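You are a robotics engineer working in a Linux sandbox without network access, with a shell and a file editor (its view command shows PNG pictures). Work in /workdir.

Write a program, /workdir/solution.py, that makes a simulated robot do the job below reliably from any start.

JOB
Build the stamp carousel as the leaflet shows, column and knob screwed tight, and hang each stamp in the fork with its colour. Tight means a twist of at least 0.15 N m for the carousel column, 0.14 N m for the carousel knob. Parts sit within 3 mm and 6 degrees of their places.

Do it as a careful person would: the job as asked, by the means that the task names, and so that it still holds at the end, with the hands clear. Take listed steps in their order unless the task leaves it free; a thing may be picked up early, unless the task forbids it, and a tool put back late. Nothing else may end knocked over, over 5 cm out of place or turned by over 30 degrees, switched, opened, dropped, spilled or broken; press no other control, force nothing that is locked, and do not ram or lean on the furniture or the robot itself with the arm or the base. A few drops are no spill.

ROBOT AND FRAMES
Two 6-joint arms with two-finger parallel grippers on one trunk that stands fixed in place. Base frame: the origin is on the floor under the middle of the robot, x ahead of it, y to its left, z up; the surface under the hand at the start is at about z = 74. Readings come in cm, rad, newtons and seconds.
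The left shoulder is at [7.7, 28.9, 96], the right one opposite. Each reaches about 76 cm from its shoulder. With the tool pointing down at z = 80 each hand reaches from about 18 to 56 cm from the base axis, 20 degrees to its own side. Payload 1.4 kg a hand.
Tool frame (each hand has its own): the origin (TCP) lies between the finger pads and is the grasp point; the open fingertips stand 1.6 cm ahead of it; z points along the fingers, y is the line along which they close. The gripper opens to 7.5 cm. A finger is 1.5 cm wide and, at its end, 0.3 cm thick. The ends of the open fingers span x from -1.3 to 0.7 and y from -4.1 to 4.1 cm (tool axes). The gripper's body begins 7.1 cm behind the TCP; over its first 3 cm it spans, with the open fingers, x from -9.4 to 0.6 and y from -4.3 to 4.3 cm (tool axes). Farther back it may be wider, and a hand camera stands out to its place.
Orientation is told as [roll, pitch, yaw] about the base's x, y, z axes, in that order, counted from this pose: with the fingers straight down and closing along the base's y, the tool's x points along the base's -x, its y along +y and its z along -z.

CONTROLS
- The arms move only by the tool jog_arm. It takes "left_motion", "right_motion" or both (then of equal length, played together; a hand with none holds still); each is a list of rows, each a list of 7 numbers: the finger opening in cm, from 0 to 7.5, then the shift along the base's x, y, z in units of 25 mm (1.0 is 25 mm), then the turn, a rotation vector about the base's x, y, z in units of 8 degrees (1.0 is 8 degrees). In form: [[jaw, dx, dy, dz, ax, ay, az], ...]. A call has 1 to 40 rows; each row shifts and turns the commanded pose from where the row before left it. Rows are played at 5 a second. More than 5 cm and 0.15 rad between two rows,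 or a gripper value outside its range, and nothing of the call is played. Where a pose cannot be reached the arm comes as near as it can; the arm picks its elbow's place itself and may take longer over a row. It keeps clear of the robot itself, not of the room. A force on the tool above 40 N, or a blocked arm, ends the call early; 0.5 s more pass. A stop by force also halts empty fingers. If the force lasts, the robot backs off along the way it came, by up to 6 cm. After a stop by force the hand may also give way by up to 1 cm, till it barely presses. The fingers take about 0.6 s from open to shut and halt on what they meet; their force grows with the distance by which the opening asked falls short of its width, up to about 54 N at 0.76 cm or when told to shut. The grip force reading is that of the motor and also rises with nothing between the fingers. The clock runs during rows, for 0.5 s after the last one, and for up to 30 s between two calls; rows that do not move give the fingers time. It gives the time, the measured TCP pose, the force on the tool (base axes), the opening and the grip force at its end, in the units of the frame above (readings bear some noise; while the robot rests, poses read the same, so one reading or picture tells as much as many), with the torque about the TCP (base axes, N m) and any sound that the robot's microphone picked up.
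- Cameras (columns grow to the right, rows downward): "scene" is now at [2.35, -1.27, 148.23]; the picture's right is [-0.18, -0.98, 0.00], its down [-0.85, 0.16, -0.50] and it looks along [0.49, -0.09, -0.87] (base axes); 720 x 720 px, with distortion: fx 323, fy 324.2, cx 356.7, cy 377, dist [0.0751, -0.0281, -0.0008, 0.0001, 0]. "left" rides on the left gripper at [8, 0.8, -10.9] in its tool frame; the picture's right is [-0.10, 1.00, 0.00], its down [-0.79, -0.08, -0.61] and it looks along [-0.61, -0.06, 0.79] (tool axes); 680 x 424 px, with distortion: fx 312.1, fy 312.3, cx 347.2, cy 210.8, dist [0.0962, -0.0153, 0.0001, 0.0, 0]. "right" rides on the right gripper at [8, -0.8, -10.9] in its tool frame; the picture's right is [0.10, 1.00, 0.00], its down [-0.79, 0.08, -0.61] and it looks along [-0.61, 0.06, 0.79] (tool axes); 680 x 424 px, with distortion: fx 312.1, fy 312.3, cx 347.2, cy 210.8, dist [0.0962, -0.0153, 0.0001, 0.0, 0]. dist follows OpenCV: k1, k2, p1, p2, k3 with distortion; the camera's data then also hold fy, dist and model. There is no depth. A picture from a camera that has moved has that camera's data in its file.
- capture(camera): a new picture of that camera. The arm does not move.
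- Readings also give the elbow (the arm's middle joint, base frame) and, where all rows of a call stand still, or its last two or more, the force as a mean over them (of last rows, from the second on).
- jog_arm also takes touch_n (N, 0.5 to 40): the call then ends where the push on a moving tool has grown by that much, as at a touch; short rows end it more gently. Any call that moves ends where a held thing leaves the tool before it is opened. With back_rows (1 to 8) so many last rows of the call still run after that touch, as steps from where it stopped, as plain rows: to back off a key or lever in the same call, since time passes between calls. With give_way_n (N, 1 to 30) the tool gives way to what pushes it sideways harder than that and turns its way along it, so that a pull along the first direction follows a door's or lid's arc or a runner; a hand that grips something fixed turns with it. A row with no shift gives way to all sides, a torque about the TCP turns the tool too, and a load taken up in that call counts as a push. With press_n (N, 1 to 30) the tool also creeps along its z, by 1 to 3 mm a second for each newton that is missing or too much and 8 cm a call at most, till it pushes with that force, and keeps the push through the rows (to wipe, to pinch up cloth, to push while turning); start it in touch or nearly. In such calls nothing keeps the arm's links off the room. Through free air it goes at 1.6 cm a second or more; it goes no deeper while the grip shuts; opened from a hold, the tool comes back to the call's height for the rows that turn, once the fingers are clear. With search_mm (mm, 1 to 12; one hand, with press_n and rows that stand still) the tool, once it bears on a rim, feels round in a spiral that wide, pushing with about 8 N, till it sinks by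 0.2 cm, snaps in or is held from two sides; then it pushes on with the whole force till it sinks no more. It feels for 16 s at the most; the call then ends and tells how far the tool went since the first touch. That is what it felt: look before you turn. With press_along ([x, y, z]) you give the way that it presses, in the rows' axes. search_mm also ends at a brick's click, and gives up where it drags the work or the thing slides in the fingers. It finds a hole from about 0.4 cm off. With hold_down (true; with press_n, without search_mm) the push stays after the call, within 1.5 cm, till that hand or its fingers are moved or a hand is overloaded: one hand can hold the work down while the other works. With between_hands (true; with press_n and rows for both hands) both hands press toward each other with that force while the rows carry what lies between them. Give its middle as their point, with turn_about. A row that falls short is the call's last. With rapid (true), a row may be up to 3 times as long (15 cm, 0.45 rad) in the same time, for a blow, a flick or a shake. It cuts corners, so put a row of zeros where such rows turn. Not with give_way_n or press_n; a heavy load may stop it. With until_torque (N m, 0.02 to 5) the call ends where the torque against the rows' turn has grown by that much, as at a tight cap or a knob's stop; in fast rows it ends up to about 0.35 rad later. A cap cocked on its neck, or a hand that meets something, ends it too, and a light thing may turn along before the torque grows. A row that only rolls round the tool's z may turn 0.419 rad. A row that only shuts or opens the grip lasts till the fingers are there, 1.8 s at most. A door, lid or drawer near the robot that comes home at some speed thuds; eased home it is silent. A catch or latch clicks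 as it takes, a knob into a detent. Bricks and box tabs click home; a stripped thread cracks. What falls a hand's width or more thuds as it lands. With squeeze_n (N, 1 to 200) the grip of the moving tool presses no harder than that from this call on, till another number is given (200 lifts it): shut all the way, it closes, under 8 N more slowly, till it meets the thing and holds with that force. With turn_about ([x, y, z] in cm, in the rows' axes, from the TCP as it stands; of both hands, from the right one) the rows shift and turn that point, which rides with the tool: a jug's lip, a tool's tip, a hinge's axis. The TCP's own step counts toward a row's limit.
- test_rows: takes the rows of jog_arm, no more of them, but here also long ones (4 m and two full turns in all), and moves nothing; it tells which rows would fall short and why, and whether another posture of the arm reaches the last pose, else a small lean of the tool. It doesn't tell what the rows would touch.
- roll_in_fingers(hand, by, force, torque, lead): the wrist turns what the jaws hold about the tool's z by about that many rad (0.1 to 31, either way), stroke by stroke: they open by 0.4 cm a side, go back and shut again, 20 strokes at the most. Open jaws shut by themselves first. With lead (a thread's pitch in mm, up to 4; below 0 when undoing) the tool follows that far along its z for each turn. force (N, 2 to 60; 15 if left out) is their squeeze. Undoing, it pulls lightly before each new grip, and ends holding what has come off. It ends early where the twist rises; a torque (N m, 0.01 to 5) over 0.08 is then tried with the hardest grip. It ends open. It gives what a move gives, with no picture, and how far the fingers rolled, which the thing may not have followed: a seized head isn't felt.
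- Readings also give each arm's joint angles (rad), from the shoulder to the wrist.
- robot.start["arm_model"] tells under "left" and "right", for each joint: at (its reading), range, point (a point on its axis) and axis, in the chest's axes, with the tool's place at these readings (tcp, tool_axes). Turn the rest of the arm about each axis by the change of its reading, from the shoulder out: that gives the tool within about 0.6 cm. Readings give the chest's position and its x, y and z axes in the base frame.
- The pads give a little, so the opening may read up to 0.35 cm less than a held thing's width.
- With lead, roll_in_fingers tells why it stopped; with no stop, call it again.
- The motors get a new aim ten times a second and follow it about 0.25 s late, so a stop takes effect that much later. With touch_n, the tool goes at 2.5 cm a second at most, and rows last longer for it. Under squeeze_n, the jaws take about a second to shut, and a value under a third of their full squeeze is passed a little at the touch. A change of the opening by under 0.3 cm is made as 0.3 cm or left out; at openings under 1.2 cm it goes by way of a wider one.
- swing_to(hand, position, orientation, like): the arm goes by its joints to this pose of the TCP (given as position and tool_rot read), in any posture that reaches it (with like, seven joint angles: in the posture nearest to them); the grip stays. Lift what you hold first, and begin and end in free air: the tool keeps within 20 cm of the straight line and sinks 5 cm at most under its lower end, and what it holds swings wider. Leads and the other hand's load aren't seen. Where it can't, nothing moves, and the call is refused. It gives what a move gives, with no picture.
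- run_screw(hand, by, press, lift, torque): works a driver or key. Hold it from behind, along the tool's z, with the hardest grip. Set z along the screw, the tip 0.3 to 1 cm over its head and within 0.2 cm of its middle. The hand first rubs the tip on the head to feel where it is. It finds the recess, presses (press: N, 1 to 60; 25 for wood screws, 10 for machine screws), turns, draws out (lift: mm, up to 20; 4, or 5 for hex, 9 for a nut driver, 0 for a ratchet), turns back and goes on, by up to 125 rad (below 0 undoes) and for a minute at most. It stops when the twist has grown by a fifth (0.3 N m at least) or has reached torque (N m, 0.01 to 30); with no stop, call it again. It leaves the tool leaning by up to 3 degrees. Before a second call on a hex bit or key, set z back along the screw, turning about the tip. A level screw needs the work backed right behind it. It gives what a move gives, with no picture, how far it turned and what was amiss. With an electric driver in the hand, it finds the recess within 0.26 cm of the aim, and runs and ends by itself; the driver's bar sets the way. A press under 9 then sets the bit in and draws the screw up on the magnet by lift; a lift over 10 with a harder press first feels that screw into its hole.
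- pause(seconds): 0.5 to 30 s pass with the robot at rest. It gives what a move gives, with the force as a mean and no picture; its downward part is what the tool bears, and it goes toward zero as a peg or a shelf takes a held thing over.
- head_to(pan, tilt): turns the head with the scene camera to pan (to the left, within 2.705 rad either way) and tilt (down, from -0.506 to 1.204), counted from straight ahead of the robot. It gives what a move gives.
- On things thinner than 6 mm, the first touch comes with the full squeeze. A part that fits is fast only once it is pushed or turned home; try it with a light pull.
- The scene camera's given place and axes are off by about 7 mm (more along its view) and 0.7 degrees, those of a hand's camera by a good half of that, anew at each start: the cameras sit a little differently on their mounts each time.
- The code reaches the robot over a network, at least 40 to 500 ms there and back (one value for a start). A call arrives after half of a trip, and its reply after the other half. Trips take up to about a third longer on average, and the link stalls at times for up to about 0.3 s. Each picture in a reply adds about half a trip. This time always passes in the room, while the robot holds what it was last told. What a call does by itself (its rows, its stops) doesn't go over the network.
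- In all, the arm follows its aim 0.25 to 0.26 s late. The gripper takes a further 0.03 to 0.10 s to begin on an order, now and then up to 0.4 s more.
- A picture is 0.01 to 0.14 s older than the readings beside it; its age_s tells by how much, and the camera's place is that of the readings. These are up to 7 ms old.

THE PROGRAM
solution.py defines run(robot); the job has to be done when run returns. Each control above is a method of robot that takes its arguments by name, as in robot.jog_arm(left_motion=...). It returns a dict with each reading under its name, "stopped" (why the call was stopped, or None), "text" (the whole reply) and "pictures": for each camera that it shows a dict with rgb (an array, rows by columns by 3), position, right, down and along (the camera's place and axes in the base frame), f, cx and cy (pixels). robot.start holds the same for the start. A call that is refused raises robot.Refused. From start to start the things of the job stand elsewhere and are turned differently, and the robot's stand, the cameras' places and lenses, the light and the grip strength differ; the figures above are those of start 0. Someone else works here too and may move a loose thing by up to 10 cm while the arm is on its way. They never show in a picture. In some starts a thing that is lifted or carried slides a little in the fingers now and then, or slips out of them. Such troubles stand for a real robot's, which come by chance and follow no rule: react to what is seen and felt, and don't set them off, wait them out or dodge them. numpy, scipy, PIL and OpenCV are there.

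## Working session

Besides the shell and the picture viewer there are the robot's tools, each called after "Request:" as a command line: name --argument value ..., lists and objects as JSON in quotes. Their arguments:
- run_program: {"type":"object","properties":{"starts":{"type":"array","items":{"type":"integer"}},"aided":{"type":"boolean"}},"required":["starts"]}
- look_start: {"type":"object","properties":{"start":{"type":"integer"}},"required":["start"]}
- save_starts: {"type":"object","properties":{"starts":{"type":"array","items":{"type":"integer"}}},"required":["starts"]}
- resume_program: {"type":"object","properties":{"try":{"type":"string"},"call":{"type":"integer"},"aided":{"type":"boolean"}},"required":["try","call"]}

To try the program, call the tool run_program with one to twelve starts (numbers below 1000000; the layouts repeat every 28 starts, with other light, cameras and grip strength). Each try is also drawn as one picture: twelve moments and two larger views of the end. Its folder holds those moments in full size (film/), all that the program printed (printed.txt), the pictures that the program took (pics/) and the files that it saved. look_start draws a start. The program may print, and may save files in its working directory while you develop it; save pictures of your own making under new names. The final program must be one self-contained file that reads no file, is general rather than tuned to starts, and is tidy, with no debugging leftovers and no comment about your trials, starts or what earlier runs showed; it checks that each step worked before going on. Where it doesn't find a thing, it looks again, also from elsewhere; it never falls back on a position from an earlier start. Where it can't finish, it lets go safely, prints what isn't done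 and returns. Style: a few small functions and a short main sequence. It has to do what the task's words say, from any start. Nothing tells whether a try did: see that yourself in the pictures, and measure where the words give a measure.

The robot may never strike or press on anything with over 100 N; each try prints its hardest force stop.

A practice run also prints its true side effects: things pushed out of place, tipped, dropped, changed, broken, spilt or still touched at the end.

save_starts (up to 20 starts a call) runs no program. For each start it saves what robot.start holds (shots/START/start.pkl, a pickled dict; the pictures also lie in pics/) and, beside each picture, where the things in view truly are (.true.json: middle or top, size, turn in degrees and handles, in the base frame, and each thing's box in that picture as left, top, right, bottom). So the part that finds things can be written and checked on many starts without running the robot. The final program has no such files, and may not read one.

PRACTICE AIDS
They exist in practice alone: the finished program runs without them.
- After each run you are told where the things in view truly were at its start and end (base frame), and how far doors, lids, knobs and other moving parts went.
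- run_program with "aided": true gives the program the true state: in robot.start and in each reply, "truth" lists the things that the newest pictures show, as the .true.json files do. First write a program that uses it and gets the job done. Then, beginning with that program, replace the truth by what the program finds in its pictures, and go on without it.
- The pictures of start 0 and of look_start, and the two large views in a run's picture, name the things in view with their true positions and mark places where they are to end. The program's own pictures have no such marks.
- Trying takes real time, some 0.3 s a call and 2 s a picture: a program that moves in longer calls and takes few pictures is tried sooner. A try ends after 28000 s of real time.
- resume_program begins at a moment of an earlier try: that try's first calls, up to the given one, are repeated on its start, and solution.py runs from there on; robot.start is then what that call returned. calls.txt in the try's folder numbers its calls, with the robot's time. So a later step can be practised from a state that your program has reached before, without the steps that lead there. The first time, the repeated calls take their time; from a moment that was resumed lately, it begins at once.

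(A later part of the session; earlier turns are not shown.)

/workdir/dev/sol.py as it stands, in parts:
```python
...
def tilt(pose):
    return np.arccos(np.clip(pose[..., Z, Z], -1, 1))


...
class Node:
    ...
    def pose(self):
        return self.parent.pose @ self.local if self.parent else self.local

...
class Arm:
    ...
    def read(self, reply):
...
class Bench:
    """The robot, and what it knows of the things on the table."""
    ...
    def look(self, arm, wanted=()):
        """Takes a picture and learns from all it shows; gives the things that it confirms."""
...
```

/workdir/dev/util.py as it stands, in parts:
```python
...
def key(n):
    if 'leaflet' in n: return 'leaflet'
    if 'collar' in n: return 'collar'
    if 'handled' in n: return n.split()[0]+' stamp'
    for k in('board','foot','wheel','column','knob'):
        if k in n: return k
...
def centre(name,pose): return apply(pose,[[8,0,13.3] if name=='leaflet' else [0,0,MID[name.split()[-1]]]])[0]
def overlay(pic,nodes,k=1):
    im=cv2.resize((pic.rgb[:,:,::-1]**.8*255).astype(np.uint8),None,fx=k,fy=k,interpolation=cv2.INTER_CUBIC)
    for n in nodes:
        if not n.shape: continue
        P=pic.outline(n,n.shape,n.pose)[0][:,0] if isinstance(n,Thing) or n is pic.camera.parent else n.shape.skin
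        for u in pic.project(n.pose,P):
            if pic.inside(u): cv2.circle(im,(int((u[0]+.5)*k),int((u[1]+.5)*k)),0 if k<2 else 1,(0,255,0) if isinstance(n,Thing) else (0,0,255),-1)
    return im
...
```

Request:
run_program --starts '[1,2,3,4,5,10,16,20]' --aided true

```text
start 1: the program ran to its end; ended at 36 s after 26 calls; force stops 0; side effects: none; picture: runs/009_start1/film.png
truly, at the start (base frame, cm): carousel foot middle [51.0, 6.0, 76.3], turned -90.0 degrees; brass collar middle [51.9, -38.2, 74.6], turned -42.0 degrees; brass collar middle [46.1, -13.6, 75.2], turned -163.0 degrees; red handled stamp middle [32.8, 29.0, 77.2], turned -80.0 degrees; orange handled stamp middle [42.8, -20.2, 77.8], turned -169.0 degrees; yellow handled stamp middle [32.7, 17.7, 77.2], turned 12.0 degrees; green handled stamp middle [34.0, 35.5, 77.2], turned 9.0 degrees; teal handled stamp middle [54.4, 46.1, 77.4], turned 118.0 degrees; blue handled stamp middle [65.6, -26.6, 75.3], turned 40.0 degrees; purple handled stamp middle [46.5, -27.0, 77.8], turned -90.0 degrees; pink handled stamp middle [57.2, -18.2, 77.8], turned 12.0 degrees; carousel wheel middle [51.0, 23.0, 76.5], turned -90.0 degrees; carousel column middle [47.0, -5.5, 81.4], turned -90.0 degrees; carousel knob middle [61.1, -11.8, 75.4], turned -23.0 degrees; stamp board middle [51.0, 6.0, 75.2], turned -90.0 degrees
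truly, at the end (base frame, cm): carousel foot middle [51.0, 6.0, 76.3], turned -90.0 degrees; brass collar middle [51.9, -38.2, 74.6], turned -42.0 degrees; brass collar middle [46.1, -13.6, 75.2], turned -163.0 degrees; red handled stamp middle [32.8, 29.0, 77.2], turned -80.0 degrees; orange handled stamp middle [42.8, -20.2, 77.8], turned -169.0 degrees; yellow handled stamp middle [32.7, 17.7, 77.2], turned 12.0 degrees; green handled stamp middle [34.0, 35.5, 77.2], turned 9.0 degrees; teal handled stamp middle [54.4, 46.1, 77.4], turned 118.0 degrees; blue handled stamp middle [65.6, -26.6, 75.3], turned 40.0 degrees; purple handled stamp middle [46.5, -27.0, 77.8], turned -90.0 degrees; pink handled stamp middle [57.2, -18.2, 77.8], turned 12.0 degrees; carousel wheel middle [51.0, 23.0, 76.5], turned -90.0 degrees; carousel column middle [47.0, -5.5, 81.4], turned -90.0 degrees; carousel knob middle [61.1, -11.8, 75.4], turned -23.0 degrees; stamp board middle [51.0, 6.0, 75.2], turned -90.0 degrees
[26 36s] real 43 cpu 1 pics 11

start 2: the program ran to its end; ended at 37 s after 26 calls; force stops 0; side effects: none; picture: runs/009_start2/film.png
truly, at the start (base frame, cm): carousel foot middle [56.0, -4.0, 76.3], turned -90.0 degrees; brass collar middle [65.9, -28.7, 74.9], turned -112.0 degrees; brass collar middle [47.2, -27.6, 75.2], turned -177.0 degrees; red handled stamp middle [35.2, 13.4, 77.2], turned 22.0 degrees; orange handled stamp middle [47.7, -22.5, 77.8], turned -98.0 degrees; yellow handled stamp middle [58.0, 25.5, 77.8], turned -90.0 degrees; green handled stamp middle [34.5, 30.3, 77.2], turned -58.0 degrees; teal handled stamp middle [58.3, 32.9, 77.8], turned -176.0 degrees; blue handled stamp middle [66.5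, -34.7, 77.5], turned 133.0 degrees; purple handled stamp middle [48.2, -38.5, 77.8], turned -91.0 degrees; pink handled stamp middle [64.7, -19.3, 77.8], turned 81.0 degrees; carousel wheel middle [56.0, 13.0, 76.5], turned -90.0 degrees; carousel column middle [52.0, -15.5, 81.4], turned -90.0 degrees; carousel knob middle [56.2, -36.2, 75.6], turned -16.0 degrees; stamp board middle [56.0, -4.0, 75.2], turned -90.0 degrees
truly, at the end (base frame, cm): carousel foot middle [56.0, -4.0, 76.3], turned -90.0 degrees; brass collar middle [65.9, -28.7, 74.9], turned -112.0 degrees; brass collar middle [47.2, -27.6, 75.2], turned -177.0 degrees; red handled stamp middle [35.2, 13.4, 77.2], turned 22.0 degrees; orange handled stamp middle [47.7, -22.5, 77.8], turned -98.0 degrees; yellow handled stamp middle [58.0, 25.5, 77.8], turned -90.0 degrees; green handled stamp middle [34.5, 30.3, 77.2], turned -58.0 degrees; teal handled stamp middle [58.3, 32.9, 77.8], turned -176.0 degrees; blue handled stamp middle [66.5, -34.7, 77.5], turned 133.0 degrees; purple handled stamp middle [48.2, -38.5, 77.8], turned -91.0 degrees; pink handled stamp middle [64.7, -19.3, 77.8], turned 81.0 degrees; carousel wheel middle [56.0, 13.0, 76.5], turned -90.0 degrees; carousel column middle [52.0, -15.5, 81.4], turned -90.0 degrees; carousel knob middle [56.2, -36.2, 75.6], turned -16.0 degrees
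[26 37s] real 52 cpu 1 pics 11

start 3: the program ran to its end; ended at 35 s after 26 calls; force stops 0; side effects: none; picture: runs/009_start3/film.png
truly, at the start (base frame, cm): carousel foot middle [51.0, 1.0, 76.3], turned -90.0 degrees; brass collar middle [54.5, -40.6, 74.6], turned 147.0 degrees; brass collar middle [43.9, -16.2, 75.2], turned 121.0 degrees; red handled stamp middle [43.8, 35.0, 77.8], turned 85.0 degrees; orange handled stamp middle [42.6, -21.7, 77.8], turned 170.0 degrees; yellow handled stamp middle [50.0, 34.1, 77.8], turned -19.0 degrees; green handled stamp middle [28.8, 19.7, 77.2], turned 70.0 degrees; teal handled stamp middle [54.5, 36.9, 77.8], turned 5.0 degrees; blue handled stamp middle [65.3, -30.9, 75.3], turned -35.0 degrees; purple handled stamp middle [46.4, -27.7, 77.8], turned 105.0 degrees; pink handled stamp middle [56.8, -34.8, 77.8], turned 88.0 degrees; carousel wheel middle [51.0, 18.0, 76.5], turned -90.0 degrees; carousel column middle [47.0, -10.5, 81.4], turned -90.0 degrees; carousel knob middle [48.3, -21.3, 75.6], turned -27.0 degrees; stamp board middle [51.0, 1.0, 75.2], turned -90.0 degrees
truly, at the end (base frame, cm): carousel foot middle [51.0, 1.0, 76.3], turned -90.0 degrees; brass collar middle [54.5, -40.6, 74.6], turned 147.0 degrees; brass collar middle [43.9, -16.2, 75.2], turned 121.0 degrees; red handled stamp middle [43.8, 35.0, 77.8], turned 85.0 degrees; orange handled stamp middle [42.6, -21.7, 77.8], turned 170.0 degrees; yellow handled stamp middle [50.0, 34.1, 77.8], turned -19.0 degrees; green handled stamp middle [28.8, 19.7, 77.2], turned 70.0 degrees; teal handled stamp middle [54.5, 36.9, 77.8], turned 5.0 degrees; blue handled stamp middle [65.3, -30.9,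 75.3], turned -35.0 degrees; purple handled stamp middle [46.4, -27.7, 77.8], turned 105.0 degrees; pink handled stamp middle [56.8, -34.8, 77.8], turned 88.0 degrees; carousel wheel middle [51.0, 18.0, 76.5], turned -90.0 degrees; carousel column middle [47.0, -10.5, 81.4], turned -90.0 degrees; carousel knob middle [48.3, -21.3, 75.6], turned -27.0 degrees
[26 35s] real 45 cpu 1 pics 11

start 4: the program ran to its end; ended at 41 s after 26 calls; force stops 0; side effects: none; picture: runs/009_start4/film.png
truly, at the start (base frame, cm): carousel foot middle [51.0, 1.0, 76.3], turned -90.0 degrees; brass collar middle [50.1, -35.6, 75.2], turned 152.0 degrees; brass collar middle [44.2, -20.0, 75.2], turned 123.0 degrees; red handled stamp middle [46.5, 36.0, 77.8], turned -90.0 degrees; orange handled stamp middle [46.5, -25.5, 77.8], turned -90.0 degrees; yellow handled stamp middle [51.0, 30.6, 77.8], turned -172.0 degrees; green handled stamp middle [36.0, 32.4, 75.3], turned -28.0 degrees; teal handled stamp middle [53.7, 37.2, 77.8], turned 100.0 degrees; blue handled stamp middle [51.6, -22.7, 77.8], turned -136.0 degrees; purple handled stamp middle [42.9, -33.8, 77.8], turned -89.0 degrees; pink handled stamp middle [59.3, -36.2, 77.8], turned 60.0 degrees; carousel wheel middle [51.0, 18.0, 76.5], turned -90.0 degrees; carousel column middle [47.0, -10.5, 81.4], turned -90.0 degrees; carousel knob middle [60.8, -8.5, 75.5], turned 175.0 degrees; stamp board middle [51.0, 1.0, 75.2], turned -90.0 degrees
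truly, at the end (base frame, cm): carousel foot middle [51.0, 1.0, 76.3], turned -90.0 degrees; brass collar middle [50.1, -35.6, 75.2], turned 152.0 degrees; brass collar middle [44.2, -20.0, 75.2], turned 123.0 degrees; red handled stamp middle [46.5, 36.0, 77.8], turned -90.0 degrees; orange handled stamp middle [46.5, -25.5, 77.8], turned -90.0 degrees; yellow handled stamp middle [51.0, 30.6, 77.8], turned -172.0 degrees; green handled stamp middle [36.0, 32.4, 75.3], turned -28.0 degrees; teal handled stamp middle [53.7, 37.2, 77.8], turned 100.0 degrees; blue handled stamp middle [51.6, -22.7, 77.8], turned -136.0 degrees; purple handled stamp middle [42.9, -33.8, 77.8], turned -89.0 degrees; pink handled stamp middle [59.3, -36.2, 77.8], turned 60.0 degrees; carousel wheel middle [51.0, 18.0, 76.5], turned -90.0 degrees; carousel column middle [47.0, -10.5, 81.4], turned -90.0 degrees; carousel knob middle [60.8, -8.5, 75.5], turned 175.0 degrees
[26 40s] real 47 cpu 1 pics 11

start 5: the program ran to its end; ended at 45 s after 26 calls; force stops 0; side effects: none; picture: runs/009_start5/film.png
truly, at the start (base frame, cm): carousel foot middle [51.0, 1.0, 76.3], turned -90.0 degrees; brass collar middle [54.2, -22.1, 75.2], turned 35.0 degrees; brass collar middle [43.4, -19.6, 75.2], turned -83.0 degrees; red handled stamp middle [46.4, 33.5, 77.8], turned -52.0 degrees; orange handled stamp middle [43.5, -23.5, 77.8], turned 0.0 degrees; yellow handled stamp middle [53.0, 30.5, 77.8], turned -90.0 degrees; green handled stamp middle [33.6, 17.9, 77.2], turned 127.0 degrees; teal handled stamp middle [52.6, 37.7, 77.8], turned -177.0 degrees; blue handled stamp middle [56.6, -38.1, 77.6], turned -40.0 degrees; purple handled stamp middle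 [46.4, -35.4, 77.8], turned -179.0 degrees; pink handled stamp middle [50.9, -41.4, 77.2], turned -157.0 degrees; carousel wheel middle [51.0, 18.0, 76.5], turned -90.0 degrees; carousel column middle [47.0, -10.5, 81.4], turned -90.0 degrees; carousel knob middle [60.9, -16.7, 75.4], turned 149.0 degrees; stamp board middle [51.0, 1.0, 75.2], turned -90.0 degrees; stamp carousel leaflet middle [72.1, 9.4, 87.3], turned -89.0 degrees
truly, at the end (base frame, cm): carousel foot middle [51.0, 1.0, 76.3], turned -90.0 degrees; brass collar middle [54.2, -22.1, 75.2], turned 35.0 degrees; brass collar middle [43.4, -19.6, 75.2], turned -83.0 degrees; red handled stamp middle [46.4, 33.5, 77.8], turned -52.0 degrees; orange handled stamp middle [43.5, -23.5, 77.8], turned 0.0 degrees; yellow handled stamp middle [53.0, 30.5, 77.8], turned -90.0 degrees; green handled stamp middle [33.6, 17.9, 77.2], turned 127.0 degrees; teal handled stamp middle [52.6, 37.7, 77.8], turned -177.0 degrees; blue handled stamp middle [56.6, -38.1, 77.6], turned -40.0 degrees; purple handled stamp middle [46.4, -35.4, 77.8], turned -179.0 degrees; pink handled stamp middle [50.9, -41.4, 77.2], turned -157.0 degrees; carousel wheel middle [51.0, 18.0, 76.5], turned -90.0 degrees; carousel column middle [47.0, -10.5, 81.4], turned -90.0 degrees; carousel knob middle [60.9, -16.7, 75.4], turned 149.0 degrees
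[26 45s] real 58 cpu 1 pics 11

start 10: the program ran to its end; ended at 45 s after 26 calls; force stops 0; side effects: none; picture: runs/009_start10/film.png
truly, at the start (base frame, cm): carousel foot middle [56.0, -4.0, 76.3], turned -90.0 degrees; brass collar middle [60.2, -46.3, 74.6], turned -49.0 degrees; brass collar middle [48.2, -26.2, 75.2], turned -69.0 degrees; red handled stamp middle [41.5, 25.1, 75.3], turned -65.0 degrees; orange handled stamp middle [51.4, -20.8, 77.8], turned 97.0 degrees; yellow handled stamp middle [58.9, 25.3, 77.8], turned -86.0 degrees; green handled stamp middle [51.5, 25.5, 77.8], turned -90.0 degrees; teal handled stamp middle [58.0, 31.0, 77.8], turned -90.0 degrees; blue handled stamp middle [71.1, -17.7, 75.3], turned -168.0 degrees; purple handled stamp middle [51.5, -37.0, 77.8], turned -90.0 degrees; pink handled stamp middle [55.4, -31.8, 77.8], turned -157.0 degrees; carousel wheel middle [56.0, 13.0, 76.5], turned -90.0 degrees; carousel column middle [52.0, -15.5, 81.4], turned -90.0 degrees; carousel knob middle [68.2, -30.6, 75.0], turned -100.0 degrees
truly, at the end (base frame, cm): carousel foot middle [56.0, -4.0, 76.3], turned -90.0 degrees; brass collar middle [60.2, -46.3, 74.6], turned -49.0 degrees; brass collar middle [48.2, -26.2, 75.2], turned -69.0 degrees; red handled stamp middle [41.5, 25.1, 75.3], turned -65.0 degrees; orange handled stamp middle [51.4, -20.8, 77.8], turned 97.0 degrees; yellow handled stamp middle [58.9, 25.3, 77.8], turned -86.0 degrees; green handled stamp middle [51.5, 25.5, 77.8], turned -90.0 degrees; teal handled stamp middle [58.0, 31.0, 77.8], turned -90.0 degrees; blue handled stamp middle [71.1, -17.7, 75.3], turned -168.0 degrees; purple handled stamp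 middle [51.5, -37.0, 77.8], turned -90.0 degrees; pink handled stamp middle [55.4, -31.8, 77.8], turned -157.0 degrees; carousel wheel middle [56.0, 13.0, 76.5], turned -90.0 degrees; carousel column middle [52.0, -15.5, 81.4], turned -90.0 degrees; carousel knob middle [68.2, -30.6, 75.0], turned -100.0 degrees
[26 45s] real 49 cpu 1 pics 11

start 16: the program ran to its end; ended at 45 s after 26 calls; force stops 0; side effects: none; picture: runs/009_start16/film.png
truly, at the start (base frame, cm): carousel foot middle [56.0, -4.0, 76.3], turned -90.0 degrees; brass collar middle [67.3, -35.0, 74.6], turned -62.0 degrees; brass collar middle [50.0, -26.2, 75.2], turned -130.0 degrees; red handled stamp middle [41.5, 12.6, 77.2], turned 97.0 degrees; orange handled stamp middle [51.5, -30.5, 77.8], turned -90.0 degrees; yellow handled stamp middle [58.0, 25.5, 77.8], turned -90.0 degrees; green handled stamp middle [40.2, 32.9, 75.3], turned 4.0 degrees; teal handled stamp middle [53.3, 31.7, 77.8], turned -124.0 degrees; blue handled stamp middle [57.7, -18.9, 77.8], turned 163.0 degrees; purple handled stamp middle [51.6, -39.7, 77.8], turned 179.0 degrees; pink handled stamp middle [68.5, -29.1, 77.2], turned 160.0 degrees; carousel wheel middle [56.0, 13.0, 76.5], turned -90.0 degrees; carousel column middle [52.0, -15.5, 81.4], turned -90.0 degrees; carousel knob middle [64.0, -18.1, 75.6], turned -59.0 degrees
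truly, at the end (base frame, cm): carousel foot middle [56.0, -4.0, 76.3], turned -90.0 degrees; brass collar middle [67.3, -35.0, 74.6], turned -62.0 degrees; brass collar middle [50.0, -26.2, 75.2], turned -130.0 degrees; red handled stamp middle [41.5, 12.6, 77.2], turned 97.0 degrees; orange handled stamp middle [51.5, -30.5, 77.8], turned -90.0 degrees; yellow handled stamp middle [58.0, 25.5, 77.8], turned -90.0 degrees; green handled stamp middle [40.2, 32.9, 75.3], turned 4.0 degrees; teal handled stamp middle [53.3, 31.7, 77.8], turned -124.0 degrees; blue handled stamp middle [57.7, -18.9, 77.8], turned 163.0 degrees; purple handled stamp middle [51.6, -39.7, 77.8], turned 179.0 degrees; pink handled stamp middle [68.5, -29.1, 77.2], turned 160.0 degrees; carousel wheel middle [56.0, 13.0, 76.5], turned -90.0 degrees; carousel column middle [52.0, -15.5, 81.4], turned -90.0 degrees; carousel knob middle [64.0, -18.1, 75.6], turned -59.0 degrees
[26 44s] real 60 cpu 1 pics 11

start 20: the program ran to its end; ended at 46 s after 26 calls; force stops 0; side effects: none; picture: runs/009_start20/film.png
truly, at the start (base frame, cm): carousel foot middle [55.7, -3.0, 76.3], turned -88.0 degrees; brass collar middle [62.2, -15.8, 74.6], turned -157.0 degrees; brass collar middle [47.0, -22.5, 75.2], turned -90.0 degrees; red handled stamp middle [43.1, 32.9, 77.8], turned -157.0 degrees; orange handled stamp middle [42.5, -27.5, 77.8], turned 31.0 degrees; yellow handled stamp middle [53.0, 25.5, 77.8], turned -90.0 degrees; green handled stamp middle [42.2, 26.7, 77.8], turned -167.0 degrees; teal handled stamp middle [53.5, 30.2, 77.8], turned 46.0 degrees; blue handled stamp middle [51.7, -45.8, 77.2], turned 102.0 degrees; purple handled stamp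 middle [44.0, -35.6, 77.8], turned 102.0 degrees; pink handled stamp middle [57.9, -48.1, 77.2], turned 173.0 degrees; carousel wheel middle [51.0, 13.0, 76.5], turned -90.0 degrees; carousel column middle [47.0, -15.5, 81.4], turned -90.0 degrees; carousel knob middle [62.1, -31.4, 75.0], turned -65.0 degrees
truly, at the end (base frame, cm): carousel foot middle [55.7, -3.0, 76.3], turned -88.0 degrees; brass collar middle [62.2, -15.8, 74.6], turned -157.0 degrees; brass collar middle [47.0, -22.5, 75.2], turned -90.0 degrees; red handled stamp middle [43.1, 32.9, 77.8], turned -157.0 degrees; orange handled stamp middle [42.5, -27.5, 77.8], turned 31.0 degrees; yellow handled stamp middle [53.0, 25.5, 77.8], turned -90.0 degrees; green handled stamp middle [42.2, 26.7, 77.8], turned -167.0 degrees; teal handled stamp middle [53.5, 30.2, 77.8], turned 46.0 degrees; blue handled stamp middle [51.7, -45.8, 77.2], turned 102.0 degrees; purple handled stamp middle [44.0, -35.6, 77.8], turned 102.0 degrees; pink handled stamp middle [57.9, -48.1, 77.2], turned 173.0 degrees; carousel wheel middle [51.0, 13.0, 76.5], turned -90.0 degrees; carousel column middle [47.0, -15.5, 81.4], turned -90.0 degrees; carousel knob middle [62.1, -31.4, 75.0], turned -65.0 degrees
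[26 46s] real 58 cpu 1 pics 11
```

```bash
cd /workdir
cat >> dev/util.py <<'E'
def load(run):
    L=pickle.load(open(glob.glob(f'/workdir/runs/{run}/log.pkl')[0],'rb'))
    return L
def dec(r): return dict(r,pictures={c:dict(p,rgb=cv2.imdecode(p['rgb'],1)) for c,p in r['pictures'].items()})
class Tape:
    def __init__(s,L): s.L=L; s.start=dec(L[0]['reply']); s.i=0
    def seek(s,b,i):
        s.i=i; r=[e['reply'] for e in s.L[:i] if 'left_position' in e['reply']][-1]
        for a in b.arms: a.read(r)
        return {'left':b.left,'right':b.right,'scene':None}[s.L[i]['args']['camera']]
    def capture(s,camera): return dec(s.L[s.i]['reply'])
def errors(b,T,tol=1.0):
    out=[];E={}
    for n,th in b.things.items():
        c=[t for t in T if key(t['name'])==(n if 'collar' not in n else 'collar')]
        if not th.shape: out.append(n.split()[0]+':MISS'); continue
        if not c: continue
        t=min(c,key=lambda t:norm(centre(n,th.pose)-t['centre']))
        dy=(np.degrees(np.arctan2(th.pose[1,0],th.pose[0,0]))-t['yaw']+45)%90-45 if 'stamp' in n and t['tilt']<40 else (np.degrees(np.arctan2(th.pose[1,0],th.pose[0,0]))-t['yaw']+180)%360-180 if n=='wheel' else 0
        E[n]=(centre(n,th.pose)-t['centre']+[0,0,.9*(n=='board')],np.degrees(tilt(th.pose))-t['tilt'],dy)
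    m=np.median([e[0] for e in E.values()],0)*[1,1,0]
    for n,(e,dt,dy) in E.items():
        if norm(e-m)>tol*(1+2*(n=='leaflet')) or abs(dt)>10 or abs(dy)>10: out.append(f'{n.split()[0]}:{norm(e-m):.1f}/{dt:.0f}/{dy:.0f}')
    return ' '.join(out)
E
cat > dev/det2.py <<'E'
from util import *
ims=[]
for s in (sys.argv[1:] or [1,2,3,4,5,10,16,20]):
    L=load(f'009_start{s}'); tp=Tape(L); b=Bench(tp); I=[i for i,e in enumerate(L) if e['name']=='capture']
    T=list({t['name']+str(t['centre'][0]):t for i in I for t in L[i]['reply']['truth']}.values())
    for j in (0,1,2,6,7):
        arm=tp.seek(b,I[j]); t0=time.time(); seen=b.look(arm,[t for t in b.things.values() if j in(0,2,7)])
        if j in(0,7): print(s,j,'%.1fs'%(time.time()-t0),len(seen),errors(b,T))
        if j in(0,2,7): im=overlay(b.capture(arm),list(b.things.values())+([arm.tool] if arm else [])); ims.append(im if arm else im[120:544,20:700])
cv2.imwrite('/workdir/view/a.png',np.vstack([np.hstack(ims[i:i+3]) for i in range(0,min(len(ims),9),3)]))
E
python3 dev/det2.py
```

```text
1 0 4.8s 13 leaflet:MISS column:MISS teal:MISS knob:0.4/-16/0 orange:0.4/1/12 first:0.9/87/0
1 7 7.6s 9 leaflet:MISS column:MISS teal:MISS board:20.8/0/0 knob:18.5/73/0
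2 0 5.3s 14 column:MISS pink:MISS knob:0.8/89/0 blue:1.8/64/-10 first:0.7/56/0
2 7 7.3s 10 pink:MISS knob:0.8/89/0 blue:0.7/-12/14 purple:0.2/0/29 first:0.1/54/0
3 0 4.9s 14 leaflet:MISS column:MISS pink:0.3/15/-8 first:0.5/90/0 second:73.7/94/0
3 7 8.7s 8 leaflet:MISS column:17.2/106/0 second:0.0/120/0
4 0 4.0s 14 leaflet:MISS column:MISS orange:0.5/0/-41 yellow:5.6/71/-13 first:77.0/93/0 second:72.0/98/0
4 7 8.4s 9 leaflet:MISS column:50.3/88/0 first:0.8/95/0 second:72.2/97/0
5 0 5.2s 14 leaflet:MISS column:MISS orange:0.3/5/-13 first:75.8/95/0 second:70.5/96/0
5 7 8.3s 7 leaflet:MISS column:MISS knob:18.9/-17/0 second:71.1/96/0
10 0 3.8s 14 leaflet:MISS column:MISS first:78.4/90/0
10 7 3.5s 9 leaflet:MISS column:MISS first:78.3/90/0
16 0 4.7s 12 leaflet:MISS column:MISS first:MISS second:MISS board:20.3/0/0
16 7 3.7s 11 leaflet:MISS column:38.6/120/0 first:0.9/108/0 second:0.8/90/0
20 0 4.6s 14 leaflet:MISS blue:MISS board:13.3/0/0 column:53.6/91/0 red:1.1/0/1 teal:1.1/0/-5 first:0.9/88/0 second:67.0/90/0
20 7 7.0s 9 leaflet:MISS wheel:1.6/2/-3 red:1.4/1/-2 yellow:1.8/1/-0 green:1.3/2/-3 teal:1.8/1/-2 first:1.2/83/0 second:54.5/89/0
```

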